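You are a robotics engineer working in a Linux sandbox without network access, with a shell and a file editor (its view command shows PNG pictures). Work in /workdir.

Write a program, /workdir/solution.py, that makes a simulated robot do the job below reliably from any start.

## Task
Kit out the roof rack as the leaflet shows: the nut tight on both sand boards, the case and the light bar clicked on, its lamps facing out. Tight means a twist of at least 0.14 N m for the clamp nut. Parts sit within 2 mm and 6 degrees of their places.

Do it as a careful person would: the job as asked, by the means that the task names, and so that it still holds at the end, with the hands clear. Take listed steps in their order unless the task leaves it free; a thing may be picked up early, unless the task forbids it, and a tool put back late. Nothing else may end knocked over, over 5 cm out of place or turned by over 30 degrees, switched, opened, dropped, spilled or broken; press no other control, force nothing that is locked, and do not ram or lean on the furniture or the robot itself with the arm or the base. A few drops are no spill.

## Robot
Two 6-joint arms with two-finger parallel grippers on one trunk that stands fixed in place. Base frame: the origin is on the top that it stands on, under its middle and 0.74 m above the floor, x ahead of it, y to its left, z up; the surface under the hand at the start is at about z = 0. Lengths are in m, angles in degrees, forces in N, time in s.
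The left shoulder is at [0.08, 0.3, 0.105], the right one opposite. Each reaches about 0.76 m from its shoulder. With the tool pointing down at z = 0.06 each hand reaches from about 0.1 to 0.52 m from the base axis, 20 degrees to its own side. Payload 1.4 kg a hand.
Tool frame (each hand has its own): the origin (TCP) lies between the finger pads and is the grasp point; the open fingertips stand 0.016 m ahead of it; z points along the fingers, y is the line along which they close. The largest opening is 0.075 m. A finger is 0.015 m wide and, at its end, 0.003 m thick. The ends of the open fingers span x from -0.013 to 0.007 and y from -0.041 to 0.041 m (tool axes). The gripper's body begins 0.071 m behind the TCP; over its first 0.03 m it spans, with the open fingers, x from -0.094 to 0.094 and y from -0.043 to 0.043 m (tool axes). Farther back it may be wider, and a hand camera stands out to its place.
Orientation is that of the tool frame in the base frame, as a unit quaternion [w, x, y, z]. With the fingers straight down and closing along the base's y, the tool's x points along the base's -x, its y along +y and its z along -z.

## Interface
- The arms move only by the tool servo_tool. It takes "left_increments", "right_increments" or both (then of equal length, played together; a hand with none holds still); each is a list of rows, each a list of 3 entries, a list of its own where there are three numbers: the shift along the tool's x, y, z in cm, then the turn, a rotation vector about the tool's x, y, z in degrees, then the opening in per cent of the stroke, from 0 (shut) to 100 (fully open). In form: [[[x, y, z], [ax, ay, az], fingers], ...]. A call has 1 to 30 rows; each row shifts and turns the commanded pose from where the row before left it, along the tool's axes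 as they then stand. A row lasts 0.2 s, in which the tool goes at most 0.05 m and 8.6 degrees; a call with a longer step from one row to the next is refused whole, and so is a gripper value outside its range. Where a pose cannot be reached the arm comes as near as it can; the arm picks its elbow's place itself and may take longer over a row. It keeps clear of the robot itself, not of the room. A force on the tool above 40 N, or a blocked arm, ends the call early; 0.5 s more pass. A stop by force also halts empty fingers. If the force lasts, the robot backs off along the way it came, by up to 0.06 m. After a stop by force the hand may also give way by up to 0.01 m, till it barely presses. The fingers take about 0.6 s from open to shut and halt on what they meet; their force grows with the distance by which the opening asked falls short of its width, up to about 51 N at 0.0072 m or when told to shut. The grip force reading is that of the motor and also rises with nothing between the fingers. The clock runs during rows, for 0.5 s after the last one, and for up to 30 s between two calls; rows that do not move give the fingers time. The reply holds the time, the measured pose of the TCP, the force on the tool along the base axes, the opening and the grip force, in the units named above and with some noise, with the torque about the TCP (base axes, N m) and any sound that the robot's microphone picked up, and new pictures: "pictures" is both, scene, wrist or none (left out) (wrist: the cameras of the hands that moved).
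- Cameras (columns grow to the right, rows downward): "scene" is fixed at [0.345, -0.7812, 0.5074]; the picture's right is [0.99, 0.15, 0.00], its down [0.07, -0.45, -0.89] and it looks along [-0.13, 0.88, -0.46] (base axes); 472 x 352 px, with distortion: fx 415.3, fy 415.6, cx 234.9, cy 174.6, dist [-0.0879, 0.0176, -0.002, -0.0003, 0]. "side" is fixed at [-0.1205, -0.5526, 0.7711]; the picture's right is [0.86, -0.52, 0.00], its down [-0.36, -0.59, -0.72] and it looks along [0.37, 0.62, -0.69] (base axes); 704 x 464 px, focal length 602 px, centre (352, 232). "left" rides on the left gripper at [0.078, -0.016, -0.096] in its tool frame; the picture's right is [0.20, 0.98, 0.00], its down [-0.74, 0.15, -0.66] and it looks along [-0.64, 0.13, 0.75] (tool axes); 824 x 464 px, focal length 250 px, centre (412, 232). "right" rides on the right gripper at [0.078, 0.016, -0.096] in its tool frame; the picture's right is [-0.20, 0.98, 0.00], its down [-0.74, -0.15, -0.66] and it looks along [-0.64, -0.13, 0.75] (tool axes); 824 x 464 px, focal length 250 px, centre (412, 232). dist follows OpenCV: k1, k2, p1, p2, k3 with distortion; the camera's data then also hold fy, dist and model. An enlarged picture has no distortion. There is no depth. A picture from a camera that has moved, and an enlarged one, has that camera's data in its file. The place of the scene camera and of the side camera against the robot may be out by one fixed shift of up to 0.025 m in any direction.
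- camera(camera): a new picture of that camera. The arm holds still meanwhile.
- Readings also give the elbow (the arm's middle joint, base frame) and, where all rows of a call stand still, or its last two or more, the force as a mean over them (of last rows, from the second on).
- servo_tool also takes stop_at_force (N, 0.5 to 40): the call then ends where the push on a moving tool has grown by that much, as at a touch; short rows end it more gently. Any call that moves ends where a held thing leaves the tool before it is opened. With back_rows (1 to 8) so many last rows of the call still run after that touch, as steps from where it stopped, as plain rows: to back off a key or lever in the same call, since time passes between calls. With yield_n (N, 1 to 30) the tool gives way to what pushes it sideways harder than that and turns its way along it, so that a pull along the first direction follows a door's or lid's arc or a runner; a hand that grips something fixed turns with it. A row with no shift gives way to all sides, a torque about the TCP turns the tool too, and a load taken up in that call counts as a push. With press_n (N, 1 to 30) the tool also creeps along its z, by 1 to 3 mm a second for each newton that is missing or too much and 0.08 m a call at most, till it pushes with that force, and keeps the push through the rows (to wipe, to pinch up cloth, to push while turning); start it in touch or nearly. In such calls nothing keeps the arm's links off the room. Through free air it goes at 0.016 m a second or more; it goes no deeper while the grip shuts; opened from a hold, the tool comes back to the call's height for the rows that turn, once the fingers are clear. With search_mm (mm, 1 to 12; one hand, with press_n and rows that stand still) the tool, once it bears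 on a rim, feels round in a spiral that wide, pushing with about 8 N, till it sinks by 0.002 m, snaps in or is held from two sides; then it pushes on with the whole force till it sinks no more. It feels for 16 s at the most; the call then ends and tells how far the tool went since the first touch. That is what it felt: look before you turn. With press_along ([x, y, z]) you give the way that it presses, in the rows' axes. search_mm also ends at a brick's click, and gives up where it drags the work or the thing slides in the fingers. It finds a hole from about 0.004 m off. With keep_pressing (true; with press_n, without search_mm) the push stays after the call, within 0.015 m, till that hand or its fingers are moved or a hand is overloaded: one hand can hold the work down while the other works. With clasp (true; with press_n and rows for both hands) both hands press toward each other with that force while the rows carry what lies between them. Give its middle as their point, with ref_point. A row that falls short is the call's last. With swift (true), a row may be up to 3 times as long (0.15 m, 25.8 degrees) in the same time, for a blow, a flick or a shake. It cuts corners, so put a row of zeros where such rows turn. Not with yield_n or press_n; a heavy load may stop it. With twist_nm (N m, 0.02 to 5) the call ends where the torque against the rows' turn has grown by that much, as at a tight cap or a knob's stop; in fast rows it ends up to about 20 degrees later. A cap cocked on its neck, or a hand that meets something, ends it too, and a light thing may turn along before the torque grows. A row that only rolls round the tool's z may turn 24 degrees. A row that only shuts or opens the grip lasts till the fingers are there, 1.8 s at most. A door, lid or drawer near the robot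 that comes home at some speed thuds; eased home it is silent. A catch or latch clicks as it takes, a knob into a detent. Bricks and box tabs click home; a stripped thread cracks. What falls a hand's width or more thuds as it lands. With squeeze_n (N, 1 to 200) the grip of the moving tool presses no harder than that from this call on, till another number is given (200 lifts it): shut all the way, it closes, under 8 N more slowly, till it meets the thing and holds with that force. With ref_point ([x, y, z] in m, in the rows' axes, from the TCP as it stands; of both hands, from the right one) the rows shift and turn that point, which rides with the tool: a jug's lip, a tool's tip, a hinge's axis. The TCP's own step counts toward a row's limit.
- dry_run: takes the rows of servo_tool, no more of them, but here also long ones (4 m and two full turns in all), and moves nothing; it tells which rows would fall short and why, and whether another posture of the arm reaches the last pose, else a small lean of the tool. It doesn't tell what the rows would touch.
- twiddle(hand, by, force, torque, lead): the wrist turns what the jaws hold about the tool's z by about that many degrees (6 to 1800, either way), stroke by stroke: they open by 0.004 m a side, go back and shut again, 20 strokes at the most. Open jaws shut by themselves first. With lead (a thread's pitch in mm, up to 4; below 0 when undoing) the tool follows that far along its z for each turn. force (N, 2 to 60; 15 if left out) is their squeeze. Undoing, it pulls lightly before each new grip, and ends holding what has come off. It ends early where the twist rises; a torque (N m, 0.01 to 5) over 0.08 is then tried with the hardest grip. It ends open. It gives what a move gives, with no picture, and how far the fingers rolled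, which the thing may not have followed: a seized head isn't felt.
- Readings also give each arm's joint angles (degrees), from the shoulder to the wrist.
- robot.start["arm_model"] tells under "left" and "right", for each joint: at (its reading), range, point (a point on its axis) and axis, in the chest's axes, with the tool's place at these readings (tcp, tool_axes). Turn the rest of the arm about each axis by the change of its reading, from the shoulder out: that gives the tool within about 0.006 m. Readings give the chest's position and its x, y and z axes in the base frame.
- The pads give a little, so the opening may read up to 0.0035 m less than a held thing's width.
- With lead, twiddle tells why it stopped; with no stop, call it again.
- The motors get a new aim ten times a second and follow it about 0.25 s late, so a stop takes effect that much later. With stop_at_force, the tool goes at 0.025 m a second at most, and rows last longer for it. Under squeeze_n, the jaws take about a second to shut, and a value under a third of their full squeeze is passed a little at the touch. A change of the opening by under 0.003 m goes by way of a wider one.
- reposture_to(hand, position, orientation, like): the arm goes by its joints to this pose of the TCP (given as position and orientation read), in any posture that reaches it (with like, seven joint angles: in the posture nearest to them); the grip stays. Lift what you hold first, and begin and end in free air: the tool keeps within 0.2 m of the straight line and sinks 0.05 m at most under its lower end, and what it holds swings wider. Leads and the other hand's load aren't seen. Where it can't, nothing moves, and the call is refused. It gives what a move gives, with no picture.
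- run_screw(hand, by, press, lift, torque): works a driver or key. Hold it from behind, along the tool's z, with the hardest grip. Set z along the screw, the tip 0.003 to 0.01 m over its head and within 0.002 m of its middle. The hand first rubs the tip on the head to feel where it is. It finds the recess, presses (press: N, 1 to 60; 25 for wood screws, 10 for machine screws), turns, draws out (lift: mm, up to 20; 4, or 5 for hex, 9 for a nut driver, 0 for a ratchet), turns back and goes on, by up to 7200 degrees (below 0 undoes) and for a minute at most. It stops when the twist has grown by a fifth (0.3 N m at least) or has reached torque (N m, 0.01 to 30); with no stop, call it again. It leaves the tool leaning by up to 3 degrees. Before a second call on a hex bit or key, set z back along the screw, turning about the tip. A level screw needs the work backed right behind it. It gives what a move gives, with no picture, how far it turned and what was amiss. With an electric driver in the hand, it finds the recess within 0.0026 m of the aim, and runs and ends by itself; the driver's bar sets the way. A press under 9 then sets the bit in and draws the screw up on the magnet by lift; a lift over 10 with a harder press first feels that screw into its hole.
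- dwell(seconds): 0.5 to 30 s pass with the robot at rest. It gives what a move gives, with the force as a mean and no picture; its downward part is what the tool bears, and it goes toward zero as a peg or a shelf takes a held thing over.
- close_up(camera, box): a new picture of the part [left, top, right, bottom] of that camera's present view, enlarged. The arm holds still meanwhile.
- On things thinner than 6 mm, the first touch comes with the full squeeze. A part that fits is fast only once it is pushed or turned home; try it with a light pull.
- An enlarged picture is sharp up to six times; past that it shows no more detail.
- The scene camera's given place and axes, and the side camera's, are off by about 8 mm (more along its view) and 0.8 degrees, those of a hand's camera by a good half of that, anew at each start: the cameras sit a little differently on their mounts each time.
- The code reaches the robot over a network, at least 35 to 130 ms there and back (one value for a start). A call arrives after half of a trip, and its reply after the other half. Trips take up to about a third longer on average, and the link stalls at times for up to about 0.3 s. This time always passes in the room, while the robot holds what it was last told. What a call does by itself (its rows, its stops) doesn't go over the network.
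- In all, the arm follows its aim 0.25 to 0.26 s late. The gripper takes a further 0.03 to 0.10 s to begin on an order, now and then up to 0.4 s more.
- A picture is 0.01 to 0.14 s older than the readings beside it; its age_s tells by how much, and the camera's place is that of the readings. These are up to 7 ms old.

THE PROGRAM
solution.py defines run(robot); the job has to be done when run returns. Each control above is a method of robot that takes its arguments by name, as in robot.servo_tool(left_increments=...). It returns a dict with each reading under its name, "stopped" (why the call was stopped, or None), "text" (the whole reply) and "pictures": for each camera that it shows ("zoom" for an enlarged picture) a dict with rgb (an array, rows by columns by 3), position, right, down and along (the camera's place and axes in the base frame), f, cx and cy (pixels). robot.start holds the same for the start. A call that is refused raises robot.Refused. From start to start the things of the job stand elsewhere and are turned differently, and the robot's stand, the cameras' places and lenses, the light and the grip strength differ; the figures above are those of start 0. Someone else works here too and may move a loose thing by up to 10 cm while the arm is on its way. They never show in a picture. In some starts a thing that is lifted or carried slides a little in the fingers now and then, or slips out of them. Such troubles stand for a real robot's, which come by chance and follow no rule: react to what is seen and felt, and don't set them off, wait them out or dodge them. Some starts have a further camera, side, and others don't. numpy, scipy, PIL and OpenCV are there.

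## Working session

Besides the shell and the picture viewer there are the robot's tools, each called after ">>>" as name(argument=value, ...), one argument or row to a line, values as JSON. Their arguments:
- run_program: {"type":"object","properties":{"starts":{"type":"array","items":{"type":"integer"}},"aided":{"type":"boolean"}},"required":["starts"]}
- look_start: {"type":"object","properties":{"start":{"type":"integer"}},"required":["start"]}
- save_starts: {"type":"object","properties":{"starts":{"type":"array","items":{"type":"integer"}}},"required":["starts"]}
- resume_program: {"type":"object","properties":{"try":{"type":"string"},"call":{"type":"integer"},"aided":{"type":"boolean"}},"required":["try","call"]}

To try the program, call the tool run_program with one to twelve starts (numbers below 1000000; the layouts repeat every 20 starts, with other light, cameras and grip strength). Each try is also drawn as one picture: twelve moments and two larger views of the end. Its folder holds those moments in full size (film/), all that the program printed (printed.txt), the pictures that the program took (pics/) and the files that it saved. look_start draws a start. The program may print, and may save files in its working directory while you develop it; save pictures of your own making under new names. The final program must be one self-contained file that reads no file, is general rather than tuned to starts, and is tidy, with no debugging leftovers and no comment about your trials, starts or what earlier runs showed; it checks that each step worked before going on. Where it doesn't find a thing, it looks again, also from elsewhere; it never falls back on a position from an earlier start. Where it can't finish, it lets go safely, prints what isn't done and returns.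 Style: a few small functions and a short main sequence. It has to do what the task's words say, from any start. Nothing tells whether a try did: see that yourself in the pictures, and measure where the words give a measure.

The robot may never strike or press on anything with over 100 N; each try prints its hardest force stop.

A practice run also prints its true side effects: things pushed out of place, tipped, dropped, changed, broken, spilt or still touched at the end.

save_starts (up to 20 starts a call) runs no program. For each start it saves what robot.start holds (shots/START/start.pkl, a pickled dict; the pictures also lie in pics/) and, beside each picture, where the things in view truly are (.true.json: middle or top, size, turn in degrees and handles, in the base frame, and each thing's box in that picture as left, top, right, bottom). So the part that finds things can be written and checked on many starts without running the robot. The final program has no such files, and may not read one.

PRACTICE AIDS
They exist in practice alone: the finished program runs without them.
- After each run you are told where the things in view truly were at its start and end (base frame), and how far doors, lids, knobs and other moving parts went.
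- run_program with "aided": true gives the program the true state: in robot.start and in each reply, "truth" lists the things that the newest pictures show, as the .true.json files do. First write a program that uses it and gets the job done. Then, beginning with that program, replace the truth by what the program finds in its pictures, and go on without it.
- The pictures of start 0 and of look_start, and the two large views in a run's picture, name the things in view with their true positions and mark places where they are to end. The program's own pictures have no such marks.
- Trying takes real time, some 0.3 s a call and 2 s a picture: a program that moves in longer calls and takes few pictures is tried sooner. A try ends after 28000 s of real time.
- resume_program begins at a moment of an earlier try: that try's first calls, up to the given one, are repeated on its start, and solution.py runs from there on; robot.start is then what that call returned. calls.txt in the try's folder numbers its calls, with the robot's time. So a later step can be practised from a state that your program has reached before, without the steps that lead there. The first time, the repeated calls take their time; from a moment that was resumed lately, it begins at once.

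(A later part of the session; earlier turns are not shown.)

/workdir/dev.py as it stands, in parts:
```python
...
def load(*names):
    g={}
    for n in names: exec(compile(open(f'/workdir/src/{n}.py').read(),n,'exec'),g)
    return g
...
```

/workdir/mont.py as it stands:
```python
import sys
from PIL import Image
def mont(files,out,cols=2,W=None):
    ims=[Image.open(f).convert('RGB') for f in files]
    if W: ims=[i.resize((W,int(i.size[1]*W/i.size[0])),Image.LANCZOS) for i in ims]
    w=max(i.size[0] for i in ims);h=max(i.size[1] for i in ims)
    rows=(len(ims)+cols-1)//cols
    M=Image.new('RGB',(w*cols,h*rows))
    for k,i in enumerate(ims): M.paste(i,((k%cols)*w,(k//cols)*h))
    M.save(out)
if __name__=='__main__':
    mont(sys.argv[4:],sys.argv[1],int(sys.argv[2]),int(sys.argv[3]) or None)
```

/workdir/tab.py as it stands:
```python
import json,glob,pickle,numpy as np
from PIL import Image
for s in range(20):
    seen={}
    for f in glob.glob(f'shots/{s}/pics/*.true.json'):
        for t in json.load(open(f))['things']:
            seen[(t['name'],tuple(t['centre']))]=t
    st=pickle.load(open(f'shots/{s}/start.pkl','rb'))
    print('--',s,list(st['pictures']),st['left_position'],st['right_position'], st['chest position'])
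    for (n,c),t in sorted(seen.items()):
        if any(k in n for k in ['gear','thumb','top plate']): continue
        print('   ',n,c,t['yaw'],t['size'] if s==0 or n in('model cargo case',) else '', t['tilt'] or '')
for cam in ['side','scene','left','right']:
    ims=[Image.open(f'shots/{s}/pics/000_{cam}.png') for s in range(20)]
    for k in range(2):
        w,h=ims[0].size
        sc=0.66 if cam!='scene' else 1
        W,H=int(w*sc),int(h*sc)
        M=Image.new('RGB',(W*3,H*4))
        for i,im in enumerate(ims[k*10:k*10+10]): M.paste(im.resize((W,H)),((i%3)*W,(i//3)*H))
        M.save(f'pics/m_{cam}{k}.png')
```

```bash
cd /workdir && cat cal_rack.py cal_rack2.py cal_parts.py; python3 tab.py | head -80
```

```text
from dev import *
g=load('a_geom','b_vision','c_models');globals().update(g)
def make(p,x=None):
    s=Shape(2)
    for k in 'ABC':
        k2='A' if k=='B' else k;w,l=p[k2+'w'],p[k2+'l'];x,y,z=p[k+'x'],p[k+'y'],p[k2+'z']
        s.patch(rect(w,l,z,x,y),LIGHT).patch(rect(w-2*p[k2+'t'],l-2*p[k2+'t'],z,x,y),DARK)
    s.patch(circle(p['ringd'],p['ringz'],p['ringx'],p['ringy']),LIGHT).patch(circle(p['ringi'],p['ringz'],p['ringx'],p['ringy']),DARK)
    for y in(-38,0,38):
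        s.patch(rect(p['padw'],p['padl'],p['padz'],0,y),LIGHT).post(7,p['padz'],56 if y==0 else 48,y=y,n=8)
    return s
k=38/38.7
par=dict(Ax=-8.2*k,Ay=-116.6*k,Aw=23.2,Al=42,At=2,Az=38.8,Bx=36.5*k,By=-116.6*k,Cx=79*k,Cy=-57.7*k,Cw=38.8,Cl=51.3,Ct=2,Cz=39.3,padw=24,padl=12,padz=34,ringx=92.5*k,ringy=-121.6*k,ringz=39.5,ringd=20,ringi=15.5)
def mount(st,h):
    v=View(st['pictures'][h],nominal(h));sp=np.array([5,4,5,.4,.4,.4]);sh=fingers(st[h+'_width']*1000)
    T,_=search(v,sh,np.eye(4),sp*[1,1,1,0,0,0],8);T,q=refine([v],sh,T,np.eye(4),sp)
    return inv(T)@nominal(h)
if __name__=='__main__':
    L=pickle.load(open('runs/006_start13/log.pkl','rb'));X=mount(L[0][1],'right');print(np.round(twist(X@inv(nominal('right'))),2))
    T0=upright(292,-67.5,0,.8);sh=make(par);obs=[];sp=np.array([6,6,5,1.5,1.5,2])
    for i,(t,o) in enumerate(L):
        if t=='pose':
            W=toolpose(o,'right');sc=[(fingers(75),W)]
            vs=[View(o['pictures']['right'],W@X,sc),View(L[i+1][1]['pictures']['zoom'],W@X,sc)]
        elif t=='sidezoom': vs=[View(o['pictures']['zoom'],campose(o['pictures']['zoom']))];W=None
        else: continue
        s2=sp*(2 if W is None else 1)*([1,1,1,.2,.2,1] if W is None else 1)
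        T,s=search(vs[0],sh,T0,s2*[1,1,.5,.3,.3,.7],4,tries=3000);T,q=refine(vs[:1],sh,T,T0,s2);T,q=refine(vs,sh,T,T0,s2,(4,3,2))
        print(t,round(s,2),round(q,2),np.round(twist(inv(T0)@T),1))
        if q>.3: obs.append(dict(views=[(v,0) for v in vs],T=T,prior=T0,spread=s2,W=W,o=o))
    par=calibrate2(g,make,par,[k for k in par if k!='padz'],obs)
    pickle.dump((par,[dict(T=o['T'],W=o['W'],o=o['o'],cams=[v.camera for v,_ in o['views']],pics=[dict(rgb=v.rgb,f=v.f,cx=v.centre[0]+.5,cy=v.centre[1]+.5) for v,_ in o['views']]) for o in obs],X),open('rackcal.pkl','wb'))
    print([round(refine([v for v,_ in o['views']],make(par),o['T'],T0,o['spread'],(2,))[1],2) for o in obs])
from cal_rack import *
par,obs,X=pickle.load(open('rackcal.pkl','rb'))
def make2(p,x=None):
    s=Shape(2)
    for k in 'ABC':
        k2='A' if k=='B' else k;w,l=p[k2+'w'],p[k2+'l'];x,y,z=p[k+'x'],p[k+'y'],p[k2+'z']
        s.patch(rect(w,l,z,x,y),LIGHT).patch(rect(w-2*p[k2+'t'],l-2*p[k2+'t'],z-p['ch'],x,y),DARK).box(w,l,p['dz'],z-2,x=x,y=y)
    s.patch(circle(p['ringd'],p['ringz'],p['ringx'],p['ringy']),LIGHT).patch(circle(p['ringi'],p['ringz']-p['ch'],p['ringx'],p['ringy']),DARK).post(21.5,30,38,x=90,y=-118,n=8)
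    for y in(-38,0,38):
        s.patch(rect(p['padw'],p['padl'],p['padz'],0,y),LIGHT).post(7,p['padz'],56 if y==0 else 48,y=y,n=8).box(25,13,30,33.9,y=y)
    s.spacing=6
    for k in range(-6,7):
        for sg in(1,-1):
            x=p['dx']+k*p['pitch']+sg*p['gap']/2
            s.edge(np.array([x,-135,p['dz']]),np.array([x,95,p['dz']]),(0,0,1),(sg,0,0),DARK)
    s.spacing=3
    s.box(p['dw'],p['dl'],p['dlow'],p['dz']-.01,DARK,x=p['dx'],y=p['dy'])
    s.box(p['pw'],p['pl'],p['plow'],p['ptop'],YELLOW,x=p['px'],y=p['py'])
    s.box(150,240,8,26,x=42,y=-20)
    s.spacing=1
    for i in '1234': s.patch(circle(p['pegd'],p['pegz'],p['x'+i],p['y'+i],12),LIGHT)
    s.patch(circle(p['studd'],p['studz'],p['sx'],p['sy'],12),LIGHT)
    for y in(-38,38): s.patch(circle(p['pind'],p['pinz'],0,y,12),LIGHT)
    return s
par.update(ch=1,dz=30,dx=42,dy=-20,dw=160,dl=250,dlow=26,pitch=11.43,gap=2,pw=184,pl=280,plow=0,ptop=6,px=42,py=-22,pegd=3.5,pegz=34.4,x1=78,y1=2,x2=78,y2=46,x3=84,y3=92,x4=0,y4=92,studd=5,studz=56.7,sx=0,sy=0,pind=3.5,pinz=48.5)
O=[dict(views=[(View(p,c,[(fingers(75),o['W'])] if o['W'] is not None else []),0) for p,c in zip(o['pics'],o['cams'])],T=o['T'],prior=o['T'],spread=np.array([6,6,6,2,2,2])) for o in obs]
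from scipy.optimize import minimize
par=calibrate2(g,make2,par,[k for k in par if k not in('padz',)],O,reaches=(8,8,6,6,4,3,2,2),sig=4)
pickle.dump((par,[o['T'] for o in O]),open('rackcal2.pkl','wb'))
sheet([draw(g,O[i]['views'][j][0],[(make2(par),O[i]['T'])]) for i,j in((1,0),(3,1),(6,1),(18,1))],2,'pics/a.png')
from cal_rack import *
import sys
def can(p,x=None,tone=RED):
    r=p['r'];a=p['l']/2-r;h=p['h']-r
    prof=[(-a,r),(a,r),(a,p['sz']),(p['sx'],h),(-a,h)]
    s=Shape(1.5).solid([[(x,y,z) for x,z in prof] for y in(-p['w']/2+r,p['w']/2-r)],tone,r)
    s.box(p['hl'],p['hw'],p['h']-1,47.5,x=p['hx'])
    M=pose((p['cx'],0,p['cz']),(0,p['ca'],0))
    return s.solid([apply(M,circle(p['cd'],z,n=16)) for z in(-p['ch'],0)],DARK)
def cool(p,x=None):
    s=Shape(1.5).box(p['l'],p['w'],0,p['h'],BLUE,p['r']).box(p['L'],p['W'],p['z'],p['H'],LIGHT,p['R'])
    for x in(-1,1): s.box(p['kw'],p['kt'],p['k0'],p['k1'],DARK,x=x*p['kx'],y=-p['ky'])
    return s
def case(p,x=None):
    s=Shape(2).box(p['l'],p['w'],0,p['z'],YELLOW,p['r']).box(p['L'],p['W'],p['z'],p['H'],YELLOW,p['R'])
    for x in(-1,1):
        for y in(-1,1): s.box(p['kw'],p['kt'],p['k0'],p['k1'],DARK,x=x*p['kx'],y=y*p['ky'])
    return s
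def ext(p,x=None):
    s=Shape(1.5).solid([circle(p['d0'],0),circle(p['d'],p['z0']),circle(p['d'],p['z1']),circle(p['d2'],p['z2']),circle(p['d3'],p['z3'])],RED)
    s.rows=s.rows[(s.rows[:,2]<10.3)|(s.rows[:,2]>22.3)]
    s.hoop(p['d'],p['b0'],1,RED).hoop(p['d'],p['b1'],-1,RED).post(6,35,41,n=8)
    return s.box(p['hl'],p['hw'],p['h0'],p['h1'],DARK,x=p['hx'])
def nut(p,x=None):
    return Shape(1.5).solid([circle(p['d'],p['z0']),circle(p['d'],p['z1'])],ANY).patch(circle(p['t'],12),ANY).patch(circle(p['i'],12,n=16),ANY)
def board(p,x=None):
    s=Shape(2).box(p['l'],p['w'],0,p['h'],RED,p['r'])
    for x in(-38,0,38): s.patch(circle(p['d'],p['h'],x,0,12),tuple(-np.array(RED)*0+DARK))
    return s
def bar(p,x=None):
    s=Shape(2).box(p['l'],p['w'],0,p['h'],DARK,p['r'],y=p['y'])
    return s.patch(rect(p['sl'],p['sw'],p['h'],0,p['sy']),YELLOW)
SPEC={'model jerry can':(can,dict(l=34,w=16,h=40,r=1.6,sz=32,sx=6,hl=22,hw=15,hx=-5,cx=14,cz=42,ca=35,cd=7.5,ch=5),['hl','hw','hx'],0),
 'model cool box':(cool,dict(l=43,w=31,h=27,r=1.8,L=45,W=33,z=26,H=32,R=1.8,kw=6,kt=1.4,k0=20,k1=28,kx=12,ky=16.3),['h'],0),
 'model cargo case':(case,dict(l=71,w=44,z=22,r=.8,L=72,W=45,H=29.5,R=1.5,kw=6,kt=1.4,k0=17,k1=26,kx=21,ky=22.6),['z'],0),
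 'model extinguisher':(ext,dict(d0=13,d=14,z0=.7,z1=30,d2=12,z2=34,d3=6,z3=36.5,b0=11,b1=22,hl=10,hw=2.4,h0=42,h1=44,hx=3),['z0','z2','z3'],0),
 'clamp nut':(nut,dict(d=19.6,z0=.8,z1=11,t=18.4,i=8.5),[],0),
 'sand board':(board,dict(l=112,w=32,h=6,r=.5,d=7.2),['h'],0),
 'light bar':(bar,dict(l=128,w=14,h=21,r=.6,y=-1,sl=124,sw=5,sy=3.5),['y'],90)}
if __name__=='__main__':
  ims=[]
  for name,(mk,par,fixed,dy) in SPEC.items():
    obs=[];sh=mk(par)
    for r in('007_start13','007_start9'):
        L=pickle.load(open(f'runs/{r}/log.pkl','rb'));X={h:mount(L[0][1],h) for h in('left','right')}
        for i,(t,o) in enumerate(L):
            if not isinstance(t,tuple) or t[0]!=name: continue
            h=t[1];W=toolpose(L[i-1][1],h);v=View(o['pictures']['zoom'],W@X[h],[(fingers(75),W)]);c=np.array(t[2]['centre'])*1000
            sp=np.array([8,8,3,.8,.8,1.5]);best=[]
            for fl in(0,180):
                T0=upright(c[0],c[1],t[2]['foot_top_z'][0]*1000,t[2]['yaw']+dy+fl)
                T,s=search(v,sh,T0,sp*[1,1,1,0,0,1],10,2000);T,q=refine([v],sh,T,T0,sp,(12,8,4));best.append((q+s,fl,T,T0))
            q,fl,T,T0=max(best,key=lambda b:b[0]);obs.append(dict(views=[(v,0)],T=T,prior=T0,spread=sp,fl=fl))
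    pr={'model jerry can':{'l':(34,.3)},'model cool box':{'L':(45,.2)},'model cargo case':{'L':(72,.2)},'model extinguisher':{'d':(14,.1)},'clamp nut':{'d':(19.7,.2)},'light bar':{'l':(128,.2)}}.get(name)
    print(name,[o['fl'] for o in obs]);par=calibrate2(g,mk,par,[k for k in par if k not in fixed],obs,reaches=(4,4,3,2,2,1.5,1.5),sig=2,prior=pr)
    print('   ',[float(round(refine([o['views'][0][0]],mk(par),o['T'],o['prior'],o['spread'],(2,))[1],2)) for o in obs],'dz',[float(round(twist(inv(o['prior'])@o['T'])[2],1)) for o in obs])
    for o in (obs[0],obs[2]):
        v=o['views'][0][0];im=draw(g,v,[(mk(par),o['T'])]);ims.append(im[:,182:642])
  sheet(ims,4,'pics/a.png')
-- 0 ['scene', 'right', 'left', 'side'] [0.3964, 0.2949, 0.1134] [0.3978, -0.2953, 0.1193] [-0.0001, 0.0001, 0.1051]
    board rest (0.288, 0.283, 0.007) -18.0 [0.132, 0.1, 0.014] 
    clamp nut (0.122, 0.054, 0.006) 157.0 [0.02, 0.02, 0.012] 
    light bar (0.457, 0.157, 0.011) -169.0 [0.016, 0.128, 0.021] 
    model cargo case (0.245, -0.274, 0.015) -170.0 [0.072, 0.046, 0.03] 
    model cool box (0.327, -0.2, 0.016) -1.0 [0.045, 0.033, 0.032] 
    model extinguisher (0.501, -0.27, 0.022) -62.0 [0.014, 0.014, 0.044] 
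    model jerry can (0.393, -0.25, 0.024) -67.0 [0.036, 0.017, 0.047] 
    model jerry can (0.447, -0.009, 0.024) 104.0 [0.036, 0.017, 0.047] 
    sand board (0.279, 0.256, 0.017) -18.0 [0.112, 0.032, 0.006] 
    sand board (0.297, 0.311, 0.017) -18.0 [0.112, 0.032, 0.006] 
-- 1 ['scene', 'right', 'left', 'side'] [0.3957, 0.295, 0.1134] [0.398, -0.2952, 0.119] [0.0001, -0.0, 0.105]
    board rest (0.371, 0.167, 0.007) 24.0  
    clamp nut (0.212, 0.04, 0.006) -69.0  
    light bar (0.582, 0.203, 0.011) -52.0  
    model cargo case (0.458, -0.079, 0.015) 71.0 [0.072, 0.046, 0.03] 
    model cool box (0.168, -0.294, 0.016) 161.0  
    model extinguisher (0.321, -0.295, 0.022) -17.0  
    model jerry can (0.123, -0.074, 0.024) -71.0  
    model jerry can (0.176, -0.122, 0.024) -145.0  
    sand board (0.359, 0.194, 0.017) 24.0  
    sand board (0.383, 0.141, 0.017) 24.0  
-- 2 ['scene', 'right', 'left', 'side'] [0.3981, 0.2951, 0.1194] [0.3967, -0.2954, 0.1191] [-0.0001, -0.0001, 0.1051]
    board rest (0.258, 0.232, 0.007) -5.0  
    clamp nut (0.117, 0.151, 0.006) 61.0  
    light bar (0.372, 0.189, 0.011) -19.0  
    model cargo case (0.271, -0.287, 0.015) 95.0 [0.072, 0.046, 0.03] 
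    model cool box (0.176, -0.214, 0.016) 94.0  
    model extinguisher (0.375, 0.007, 0.022) -66.0  
    model jerry can (-0.069, -0.139, 0.024) -109.0  
    model jerry can (0.095, -0.123, 0.024) -157.0  
    roof rack leaflet (0.52, -0.002, 0.133) -88.0  
    sand board (0.256, 0.204, 0.017) -5.0  
    sand board (0.26, 0.261, 0.017) -5.0  
-- 3 ['scene', 'right', 'left', 'side'] [0.3973, 0.2951, 0.1133] [0.3964, -0.2957, 0.1202] [-0.0, -0.0, 0.1051]
    board rest (0.263, 0.276, 0.007) 10.0  
    clamp nut (0.207, 0.103, 0.006) -26.0  
    light bar (0.436, 0.184, 0.011) -153.0  
    model cargo case (0.369, -0.217, 0.015) -170.0 [0.072, 0.046, 0.03] 
    model cool box (0.146, -0.241, 0.016) -107.0  
    model extinguisher (0.469, -0.271, 0.022) 74.0  
    model jerry can (0.142, -0.138, 0.024) -113.0  
    model jerry can (0.252, -0.266, 0.024) -126.0  
    sand board (0.258, 0.304, 0.017) 10.0  
    sand board (0.268, 0.247, 0.017) 10.0  
-- 4 ['scene', 'right', 'left', 'side'] [0.3974, 0.2956, 0.1139] [0.3967, -0.2957, 0.1206] [0.0003, 0.0001, 0.1049]
    board rest (0.282, 0.261, 0.007) -19.0  
    clamp nut (0.132, 0.167, 0.006) -43.0  
    light bar (0.448, 0.176, 0.011) -161.0  
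    model cargo case (0.407, -0.242, 0.015) 76.0 [0.072, 0.046, 0.03] 
    model cool box (0.148, -0.273, 0.016) -68.0  
    model extinguisher (0.468, -0.135, 0.022) 80.0  
    model jerry can (0.239, -0.319, 0.024) -129.0  
    model jerry can (0.283, -0.189, 0.024) 136.0  
    sand board (0.273, 0.234, 0.017) -19.0  
    sand board (0.292, 0.288, 0.017) -19.0  
-- 5 ['scene', 'right', 'left', 'side'] [0.3981, 0.295, 0.1118] [0.3965, -0.2953, 0.1189] [-0.0, 0.0003, 0.105]
    clamp nut (0.381, -0.078, 0.006) -12.0  
    light bar (0.427, 0.023, 0.011) -137.0  
    model cargo case (0.314, -0.499, 0.015) 6.0 [0.072, 0.046, 0.03] 
    model cool box (0.127, -0.455, 0.016) 50.0  
    model extinguisher (0.483, -0.269, 0.022) -101.0  
    model jerry can (0.216, -0.54, 0.024) -79.0  
    model jerry can (0.436, -0.468, 0.024) 13.0  
    roof rack leaflet (0.618, -0.282, 0.133) -91.0  
    sand board (0.149, -0.098, 0.017) -24.0  
    sand board (0.172, -0.045, 0.017) -24.0  
-- 6 ['scene', 'right', 'left', 'side'] [0.3984, 0.2959, 0.1201] [0.396, -0.2958, 0.1205] [-0.0, 0.0, 0.1051]
    board rest (0.317, 0.243, 0.007) -10.0  
    clamp nut (0.435, 0.216, 0.006) 88.0  
    light bar (0.561, 0.266, 0.011) 93.0  
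    model cargo case (0.341, -0.237, 0.015) -89.0 [0.072, 0.046, 0.03] 
    model cool box (0.435, -0.294, 0.016) 28.0  
    model extinguisher (0.234, -0.19, 0.022) -40.0  
    model jerry can (0.077, -0.114, 0.024) 79.0  
    model jerry can (0.423, -0.189, 0.024) -39.0  
    sand board (0.312, 0.214, 0.017) -10.0  
    sand board (0.322, 0.272, 0.017) -10.0  
-- 7 ['scene', 'right', 'left', 'side'] [0.3962, 0.2953, 0.1125] [0.397, -0.2954, 0.1191] [0.0001, 0.0, 0.1049]
    board rest (0.196, 0.143, 0.007) -12.0  
```

View /workdir/start0/pics/000_side.png

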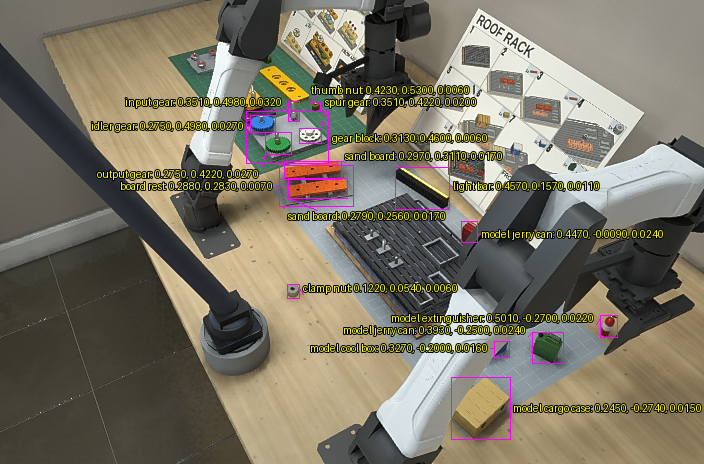

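```bash
cd /workdir && ls runs/* pics | head -100; ls runs/004_start8/pics
```

```text
pics:
a.png
b.png
c.png
m_left0.png
m_left1.png
m_right0.png
m_right1.png
m_scene0.png
m_scene1.png
m_side0.png
m_side1.png

runs/002_start1:
pics

runs/003_start13:
calls.txt
film
film.png
pics
printed.txt
solution.py

runs/004_start8:
calls.txt
film
film.png
pics
printed.txt
solution.py

runs/005_start13:
calls.txt
film
film.png
log.pkl
pics
printed.txt
solution.py

runs/006_start13:
calls.txt
film
film.png
log.pkl
pics
printed.txt
solution.py

runs/007_start13:
calls.txt
film
film.png
log.pkl
pics
printed.txt
solution.py

runs/007_start9:
calls.txt
film
film.png
log.pkl
pics
printed.txt
solution.py

runs/008_start0:
calls.txt
film
film.png
log.pkl
pics
printed.txt
solution.py
000_left.json
000_left.png
000_right.json
000_right.png
000_scene.json
000_scene.png
000_side.json
000_side.png
001_zoom.json
001_zoom.png
002_zoom.json
002_zoom.png
003_zoom.json
003_zoom.png
004_zoom.json
004_zoom.png
005_zoom.json
005_zoom.png
006_zoom.json
006_zoom.png
007_zoom.json
007_zoom.png
008_zoom.json
008_zoom.png
009_zoom.json
009_zoom.png
010_zoom.json
010_zoom.png
```

```bash
cd /workdir && python3 mont.py pics/a.png 2 800 runs/004_start8/pics/00[1-6]_zoom.png; python3 mont.py pics/b.png 2 800 runs/004_start8/pics/00[7-9]_zoom.png runs/004_start8/pics/010_zoom.png; cat runs/004_start8/solution.py; cat runs/007_start13/solution.py
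```

```text
import numpy as np, cv2
from scipy.spatial.transform import Rotation as Rot
def qR(q): return Rot.from_quat([q[1],q[2],q[3],q[0]]).as_matrix()
def down(yaw=0,pitch=0):
    return Rot.from_euler('z',yaw,degrees=True).as_matrix()@Rot.from_euler('y',pitch,degrees=True).as_matrix()@np.diag([-1.,1,-1])
class Arm:
    def __init__(s,robot,side):
        s.r=robot;s.side=side;s.last=robot.start
        s.p=np.array(robot.start[side+'_position']);s.R=qR(robot.start[side+'_orientation']);s.g=100
    def rows(s,p,R,step=0.03,ang=7):
        p=np.array(p,float)
        rv=Rot.from_matrix(s.R.T@R).as_rotvec()
        n=int(max(1,np.ceil(np.linalg.norm(p-s.p)/step),np.ceil(np.degrees(np.linalg.norm(rv))/ang)))
        rows=[];Rc=s.R
        for i in range(n):
            rows.append([list(Rc.T@(p-s.p)/n*100),list(np.degrees(rv)/n),s.g])
            Rc=Rc@Rot.from_rotvec(rv/n).as_matrix()
        return rows
    def go(s,p,R,**kw):
        rows=s.rows(p,R)
        for i in range(0,len(rows),30):
            o=s.r.servo_tool(**{s.side+'_increments':rows[i:i+30]},**kw)
        s.p=np.array(p,float);s.R=R;s.last=o
        print(s.side,'cmd',np.round(p,4),'got',o[s.side+'_position'],'dR',np.round(np.degrees(Rot.from_matrix(R.T@qR(o[s.side+'_orientation'])).as_rotvec()),2),'F',o[s.side+'_wrist_force'],o['stopped'],o[s.side+'_joint angles'])
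        return o
def run(robot):
    for b in ([40,20,170,130],[140,0,270,100],[70,100,200,200],[170,70,310,170],[90,160,220,260],[180,130,320,230]):
        robot.close_up(camera='side',box=b)
    for b in ([240,200,340,300],[300,170,440,290],[90,260,190,360],[120,200,250,280]):
        robot.close_up(camera='side',box=b)
import numpy as np
from scipy.spatial.transform import Rotation as Rot
def rotv(v): return Rot.from_rotvec(v).as_matrix()
class Kin:
    def __init__(s,start,side):
        m=start['arm_model'][side]; keep=[0,1,3,4,5,6]
        c=np.array(start['chest position'])
        s.at=np.radians(m['at'])[keep]; s.lim=np.radians(m['range'])[keep]
        s.pt=np.array(m['point'])[keep]+c; a=np.array(m['axis'])[keep]; s.ax=a/np.linalg.norm(a,axis=1)[:,None]
        s.tcp=np.array(m['tcp'])+c; u,_,v=np.linalg.svd(np.array(m['tool_axes']).T); s.R=u@v
    def fk(s,q):
        R=np.eye(3);t=np.zeros(3);P=[];A=[]
        for i in range(6):
            P.append(R@s.pt[i]+t);A.append(R@s.ax[i])
            Q=rotv(s.ax[i]*(q[i]-s.at[i])); t=t+R@(s.pt[i]-Q@s.pt[i]);R=R@Q
        p=R@s.tcp+t;P=np.array(P);A=np.array(A)
        return p,R@s.R,np.vstack([np.cross(A,p-P).T,A.T]),P
    def ik(s,p,R,q=None):
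        if q is None:
            q=s.at.copy()
            az=np.arctan2(p[1]-s.pt[0][1],p[0]-s.pt[0][0]); q[0]=az*s.ax[0][2]
            yaw=np.arctan2(-R[1,0],-R[0,0]); d=(yaw-az+np.pi)%(2*np.pi)-np.pi
            q[5]=d*np.sign(s.ax[5][2])
        for _ in range(40):
            pp,RR,J,_=s.fk(q); e=np.r_[p-pp,Rot.from_matrix(R@RR.T).as_rotvec()]
            if np.abs(e).max()<1e-5: break
            d=np.linalg.solve(J.T@J+1e-5*np.eye(6),J.T@e); q=q+d*min(1,0.4/np.abs(d).max())
        return q,np.abs(e).max()<1e-3
import numpy as np, cv2
from scipy.spatial.transform import Rotation as Rot
def qR(q): return Rot.from_quat([q[1],q[2],q[3],q[0]]).as_matrix()
def down(yaw=0,pitch=0):
    return Rot.from_euler('z',yaw,degrees=True).as_matrix()@Rot.from_euler('y',pitch,degrees=True).as_matrix()@np.diag([-1.,1,-1])
class Arm:
    def __init__(s,robot,side):
        s.r=robot;s.side=side;s.last=robot.start
        s.p=np.array(robot.start[side+'_position']);s.R=qR(robot.start[side+'_orientation']);s.g=100
    def rows(s,p,R,step=0.03,ang=7):
        p=np.array(p,float)
        rv=Rot.from_matrix(s.R.T@R).as_rotvec()
        n=int(max(1,np.ceil(np.linalg.norm(p-s.p)/step),np.ceil(np.degrees(np.linalg.norm(rv))/ang)))
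        rows=[];Rc=s.R
        for i in range(n):
            rows.append([list(Rc.T@(p-s.p)/n*100),list(np.degrees(rv)/n),s.g])
            Rc=Rc@Rot.from_rotvec(rv/n).as_matrix()
        return rows
    def go(s,p,R,**kw):
        rows=s.rows(p,R)
        for i in range(0,len(rows),30):
            o=s.r.servo_tool(**{s.side+'_increments':rows[i:i+30]},**kw)
        s.p=np.array(p,float);s.R=R;s.last=o
        print(s.side,'cmd',np.round(p,4),'got',o[s.side+'_position'],'dR',np.round(np.degrees(Rot.from_matrix(R.T@qR(o[s.side+'_orientation'])).as_rotvec()),2),'F',o[s.side+'_wrist_force'],o['stopped'],o[s.side+'_joint angles'])
        return o
import pickle,time
def run(robot):
    log=[]
    def rec(tag,o): log.append((tag,o)); return o
    rec('start',robot.start)
    truth=robot.start['truth']
    arms={h:Arm(robot,h) for h in('left','right')};K={h:Kin(robot.start,h) for h in arms}
    def ok(h,p,R):
        k=K[h];q,o=k.ik(np.array(p),R); return o and (q>k.lim[:,0]+0.03).all() and (q<k.lim[:,1]-0.03).all()
    done=set()
    for t in truth:
        n=t['name']
        if n not in('sand board','clamp nut','light bar') and not n.startswith('model'): continue
        if n in done: continue
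        c=np.array(t['centre']);h='left' if c[1]>0 else 'right';A=arms[h]
        base=np.array([0.06,0.3 if h=='left' else -0.3]);az=np.degrees(np.arctan2(*(c[:2]-base)[::-1]))
        if np.linalg.norm(c[:2]-base)>0.47 or np.linalg.norm(c[:2]-base)<0.17: continue
        done.add(n)
        for d,back in((-105,0.01),(-35,0.0),(35,0.03),(105,0.0)):
            yaw=az+d;R=down(yaw); p=c+R[:,0]*back;p[2]=0.085
            if not ok(h,p,R):
                R=Rot.from_rotvec(np.radians(12)*np.array([np.sin(np.radians(az)),-np.cos(np.radians(az)),0])).as_matrix()@R
                if not ok(h,p,R): continue
            o=rec('move',A.go(p,R))
            Rt=qR(o[h+'_orientation']);X=Rt.T@(c-o[h+'_position'])-[0.078,0.016 if h=='right' else -0.016,-0.096]
            s=1 if h=='right' else -1
            C=np.array([[-0.2*s,0.98,0],[-0.74,-0.15*s,-0.66],[-0.64,-0.13*s,0.75]])@X
            u=C[:2]/C[2]*250+[412,232];w=min(206,max(90,max(t['size'])*250/C[2]*1.5));hh=w*464/824
            u=np.clip(u,[w,hh],[824-w,464-hh])
            z=robot.close_up(camera=h,box=[u[0]-w,u[1]-hh,u[0]+w,u[1]+hh]);rec((n,h,t),z)
        A.go([0.36,base[1],0.12],down(0))
    pickle.dump(log,open('log.pkl','wb'))
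```

View /workdir/pics/a.png

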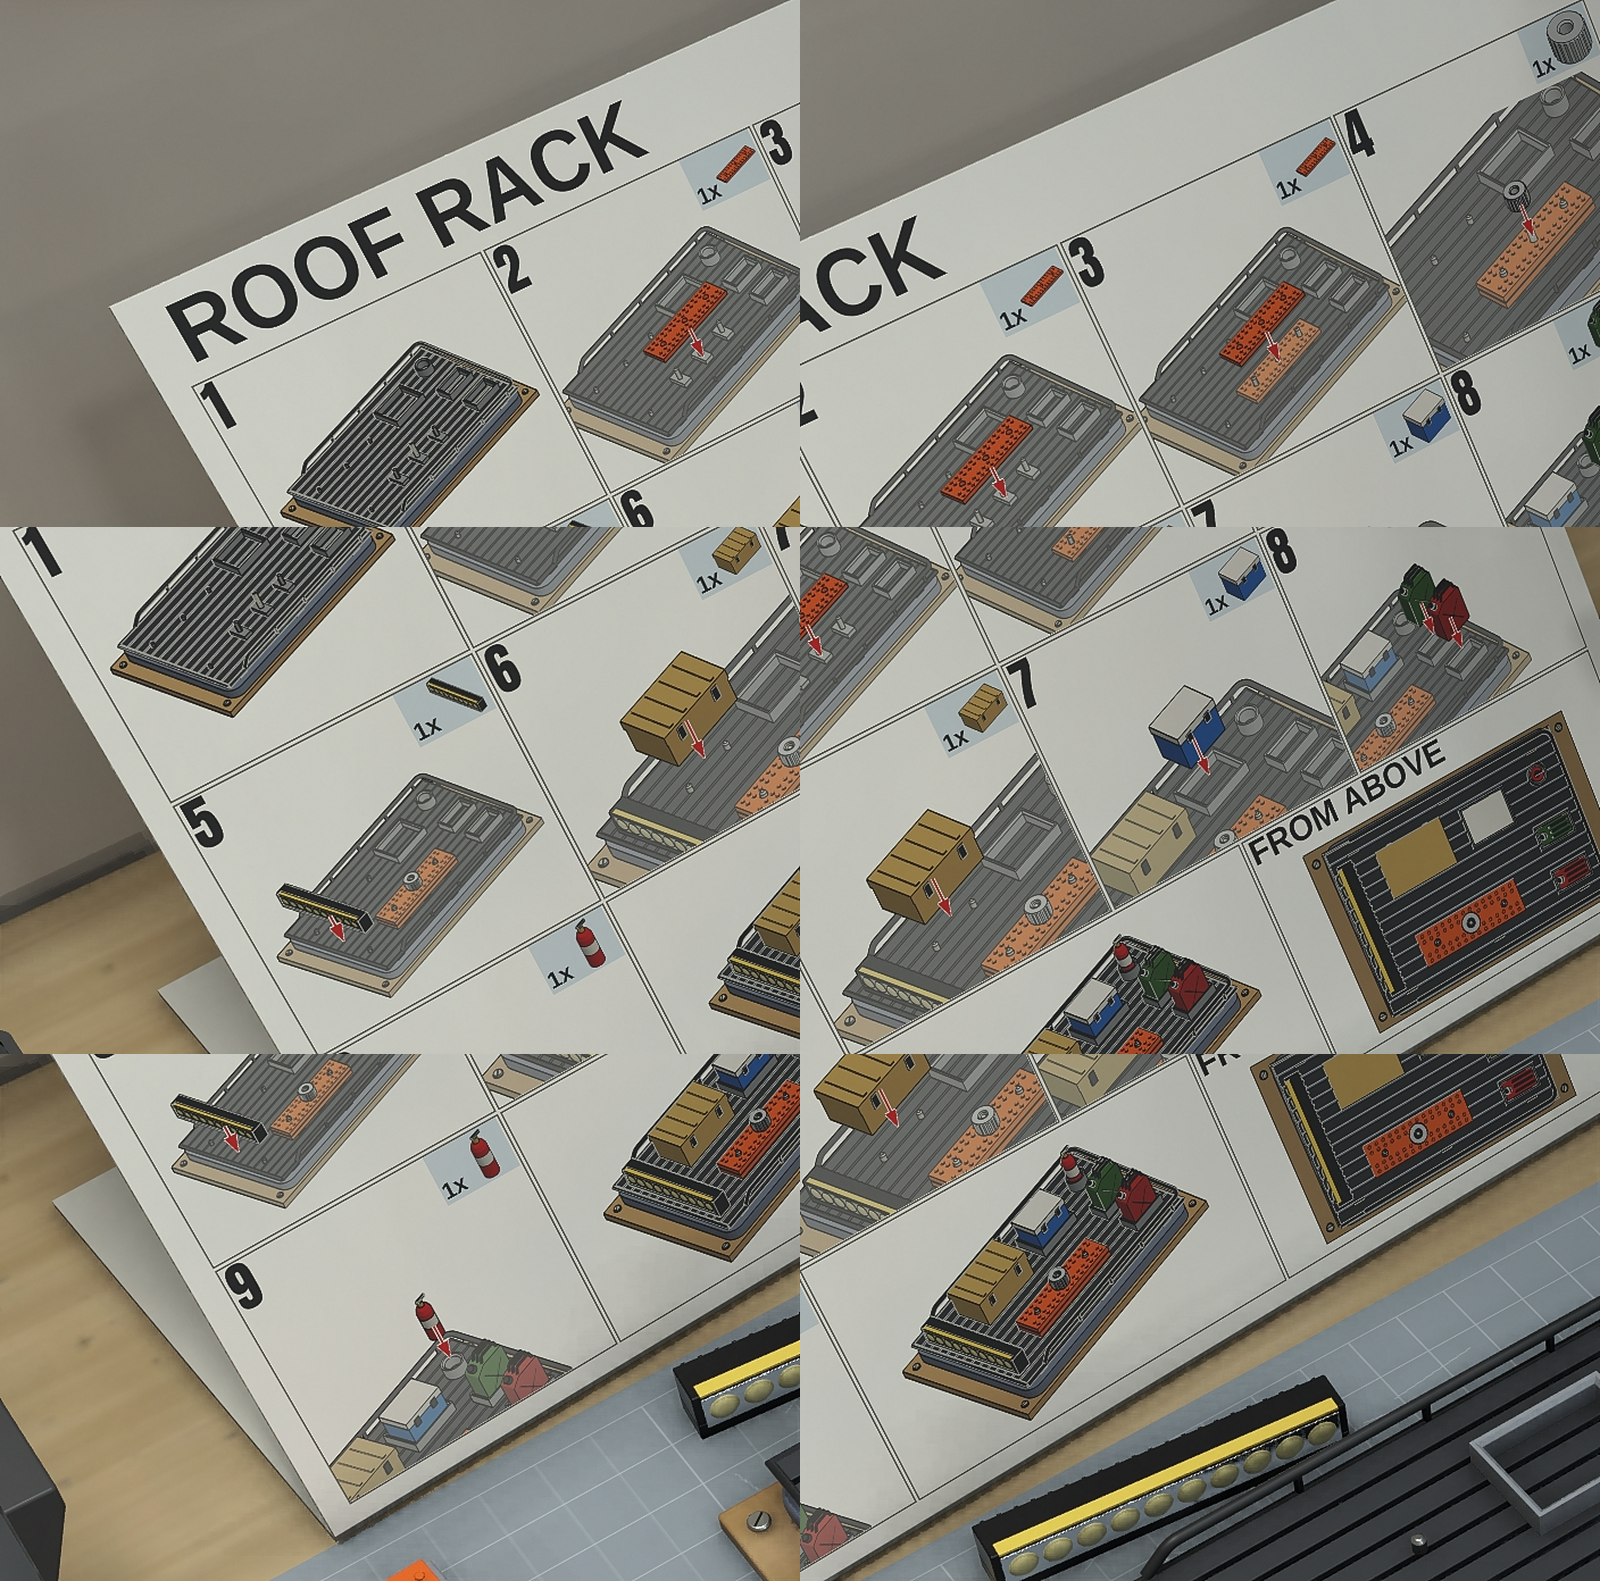

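View /workdir/pics/b.png

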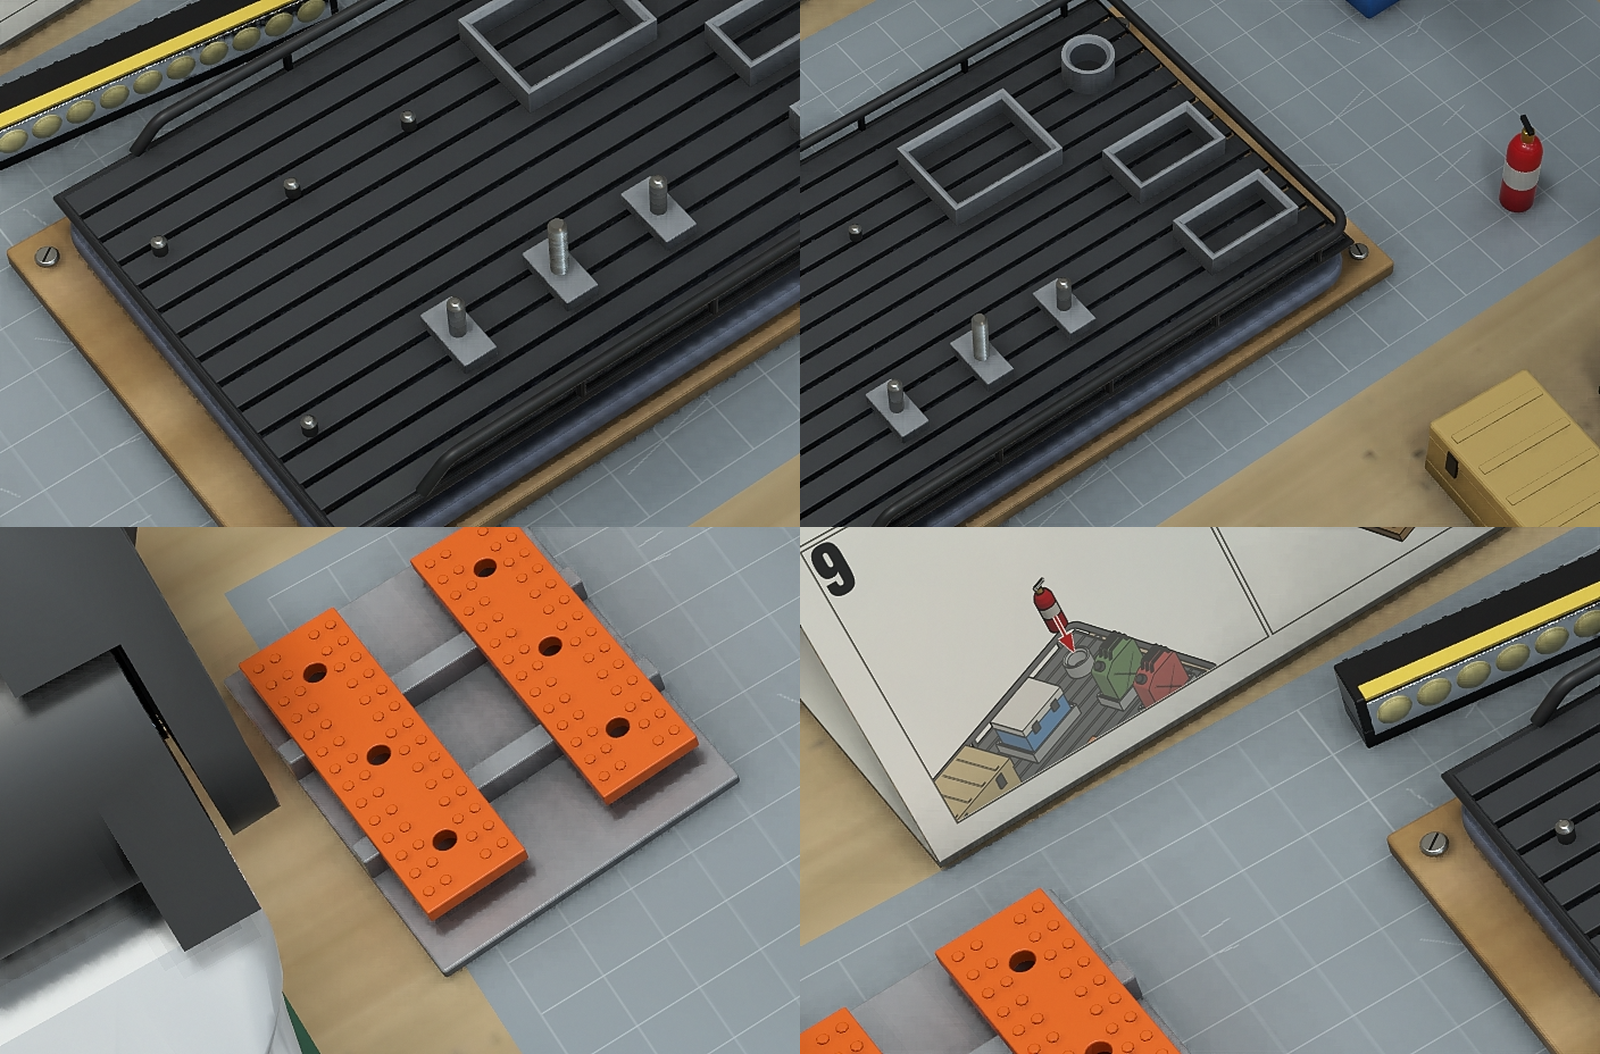

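View /workdir/pics/m_side0.png

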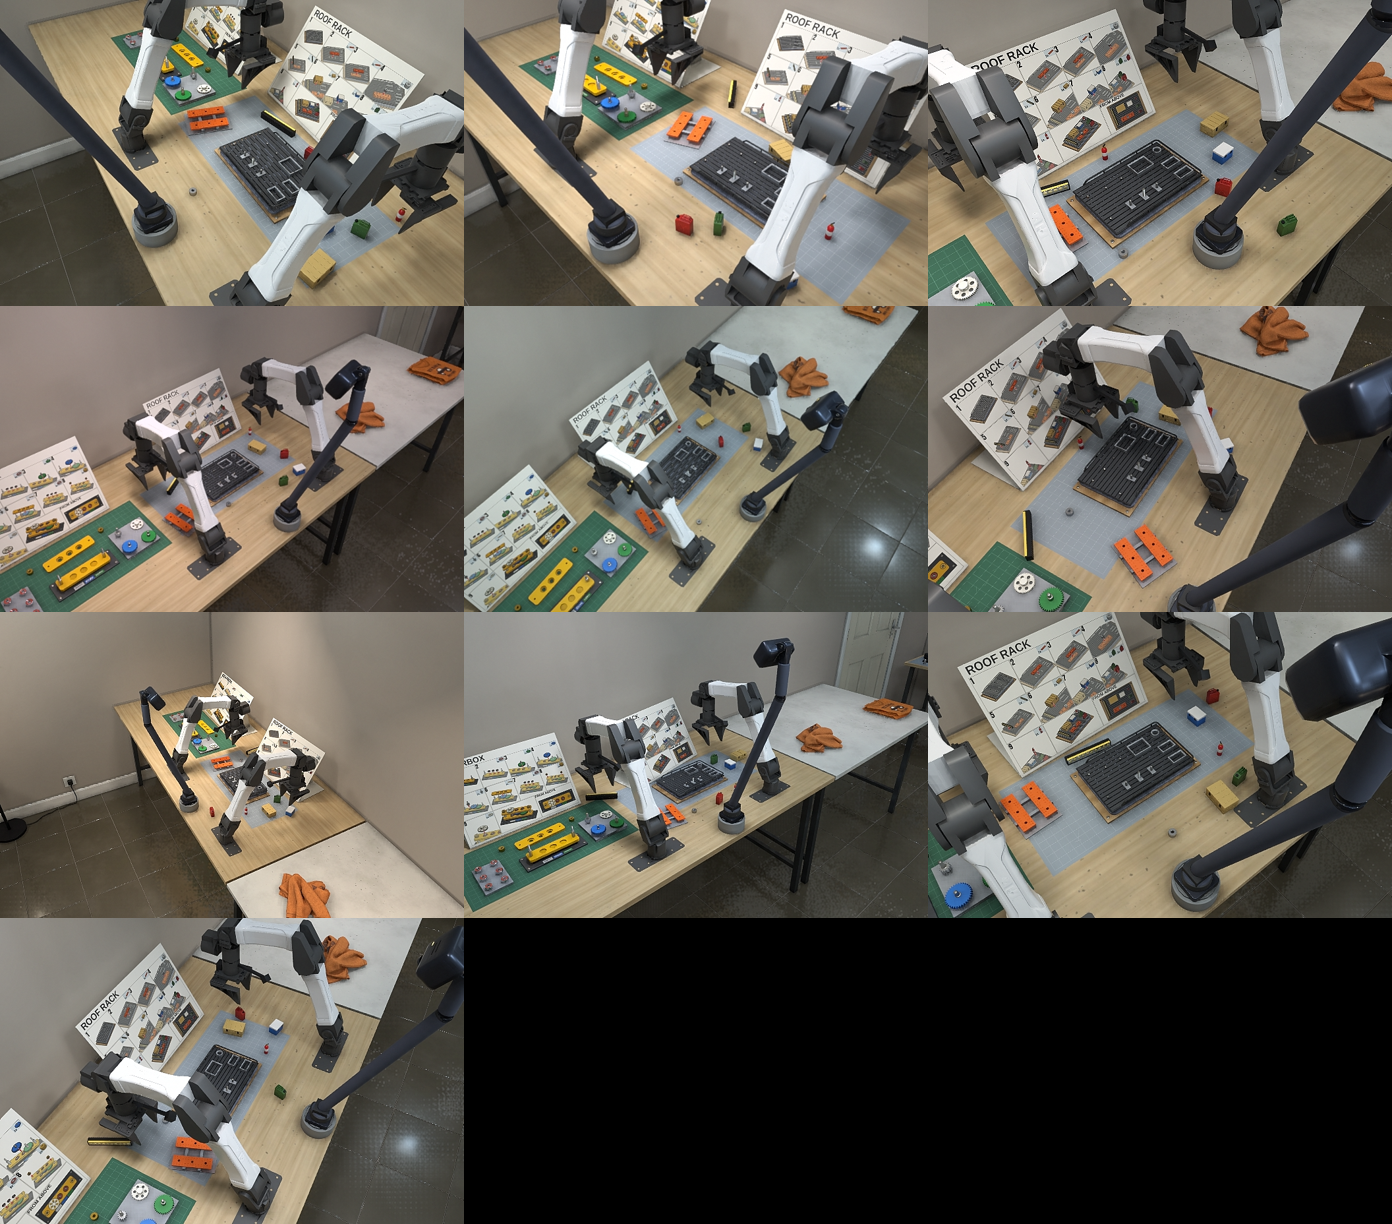

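```bash
cd /workdir && python3 - <<'E'
import json,glob
for s in range(20):
    seen={}
    for f in glob.glob(f'shots/{s}/pics/*.true.json'):
        d=json.load(open(f))
        for t in (d if isinstance(d,list) else d.get('things',d.get('truth'))):
            seen[t['name']]=t
    print(s,[(n[:9],t.get('centre'),t.get('yaw'),t.get('size') if s<3 else '') for n,t in seen.items() if 'leaf' in n or 'gear block' in n])
print(sorted(seen))
E
```

```text
0 [('gear bloc', [0.313, 0.46, 0.006], -90.0, [0.132, 0.132, 0.012])]
1 [('gear bloc', [0.313, 0.36, 0.006], -90.0, [0.132, 0.132, 0.012])]
2 [('gear bloc', [0.213, 0.46, 0.006], -90.0, [0.132, 0.132, 0.012]), ('roof rack', [0.52, -0.002, 0.133], -88.0, [0.42, 0.193, 0.265])]
3 [('gear bloc', [0.313, 0.46, 0.006], -90.0, '')]
4 [('gear bloc', [0.313, 0.46, 0.006], -90.0, '')]
5 [('gear bloc', [0.313, 0.16, 0.006], -90.0, ''), ('gearbox l', [0.594, 0.36, 0.133], -90.0, ''), ('roof rack', [0.618, -0.282, 0.133], -91.0, '')]
6 [('gear bloc', [0.313, 0.46, 0.006], -90.0, '')]
7 [('gear bloc', [0.313, 0.36, 0.006], -90.0, '')]
8 [('gear bloc', [0.313, 0.36, 0.006], -90.0, '')]
9 [('gear bloc', [0.313, 0.46, 0.006], -90.0, '')]
10 [('gear bloc', [0.313, 0.46, 0.006], -90.0, '')]
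11 [('gear bloc', [0.313, 0.36, 0.006], -90.0, '')]
12 [('roof rack', [0.62, 0.146, 0.133], -91.0, ''), ('gear bloc', [0.313, 0.56, 0.006], -90.0, '')]
13 [('gear bloc', [0.313, 0.36, 0.006], -90.0, '')]
14 [('gear bloc', [0.263, 0.46, 0.006], -90.0, '')]
15 [('gear bloc', [0.313, 0.36, 0.006], -90.0, '')]
16 [('gear bloc', [0.313, 0.31, 0.006], -90.0, '')]
17 [('gear bloc', [0.313, 0.51, 0.006], -90.0, '')]
18 [('gear bloc', [0.263, 0.51, 0.006], -90.0, ''), ('roof rack', [0.568, 0.07, 0.133], -89.0, '')]
19 [('gear bloc', [0.313, 0.26, 0.006], -90.0, '')]
['clamp nut', 'gear block', 'idler gear', 'input gear', 'light bar', 'model cargo case', 'model cool box', 'model extinguisher', 'model jerry can', 'output gear', 'sand board', 'spur gear', 'thumb nut', 'top plate']
```

```bash
cd /workdir && python3 - <<'E'
import pickle,numpy as np,json
from dev import *
st=pickle.load(open('shots/3/start.pkl','rb'))
print({k:(np.round(v,3).tolist() if not isinstance(v,(str,dict)) else v) for k,v in st['arm_model']['right'].items()})
print([k for k in st]); print(st['text'][:1500])
E
python3 mont.py pics/a.png 2 700 shots/3/pics/000_side.png shots/7/pics/000_side.png shots/9/pics/000_scene.png shots/0/pics/000_scene.png shots/2/pics/000_right.png shots/5/pics/000_right.png
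```

```text
Traceback (most recent call last):
  File "<stdin>", line 4, in <module>
numpy._core._exceptions._UFuncOutputCastingError: Cannot cast ufunc 'multiply' output from dtype('float64') to dtype('bool') with casting rule 'same_kind'
```

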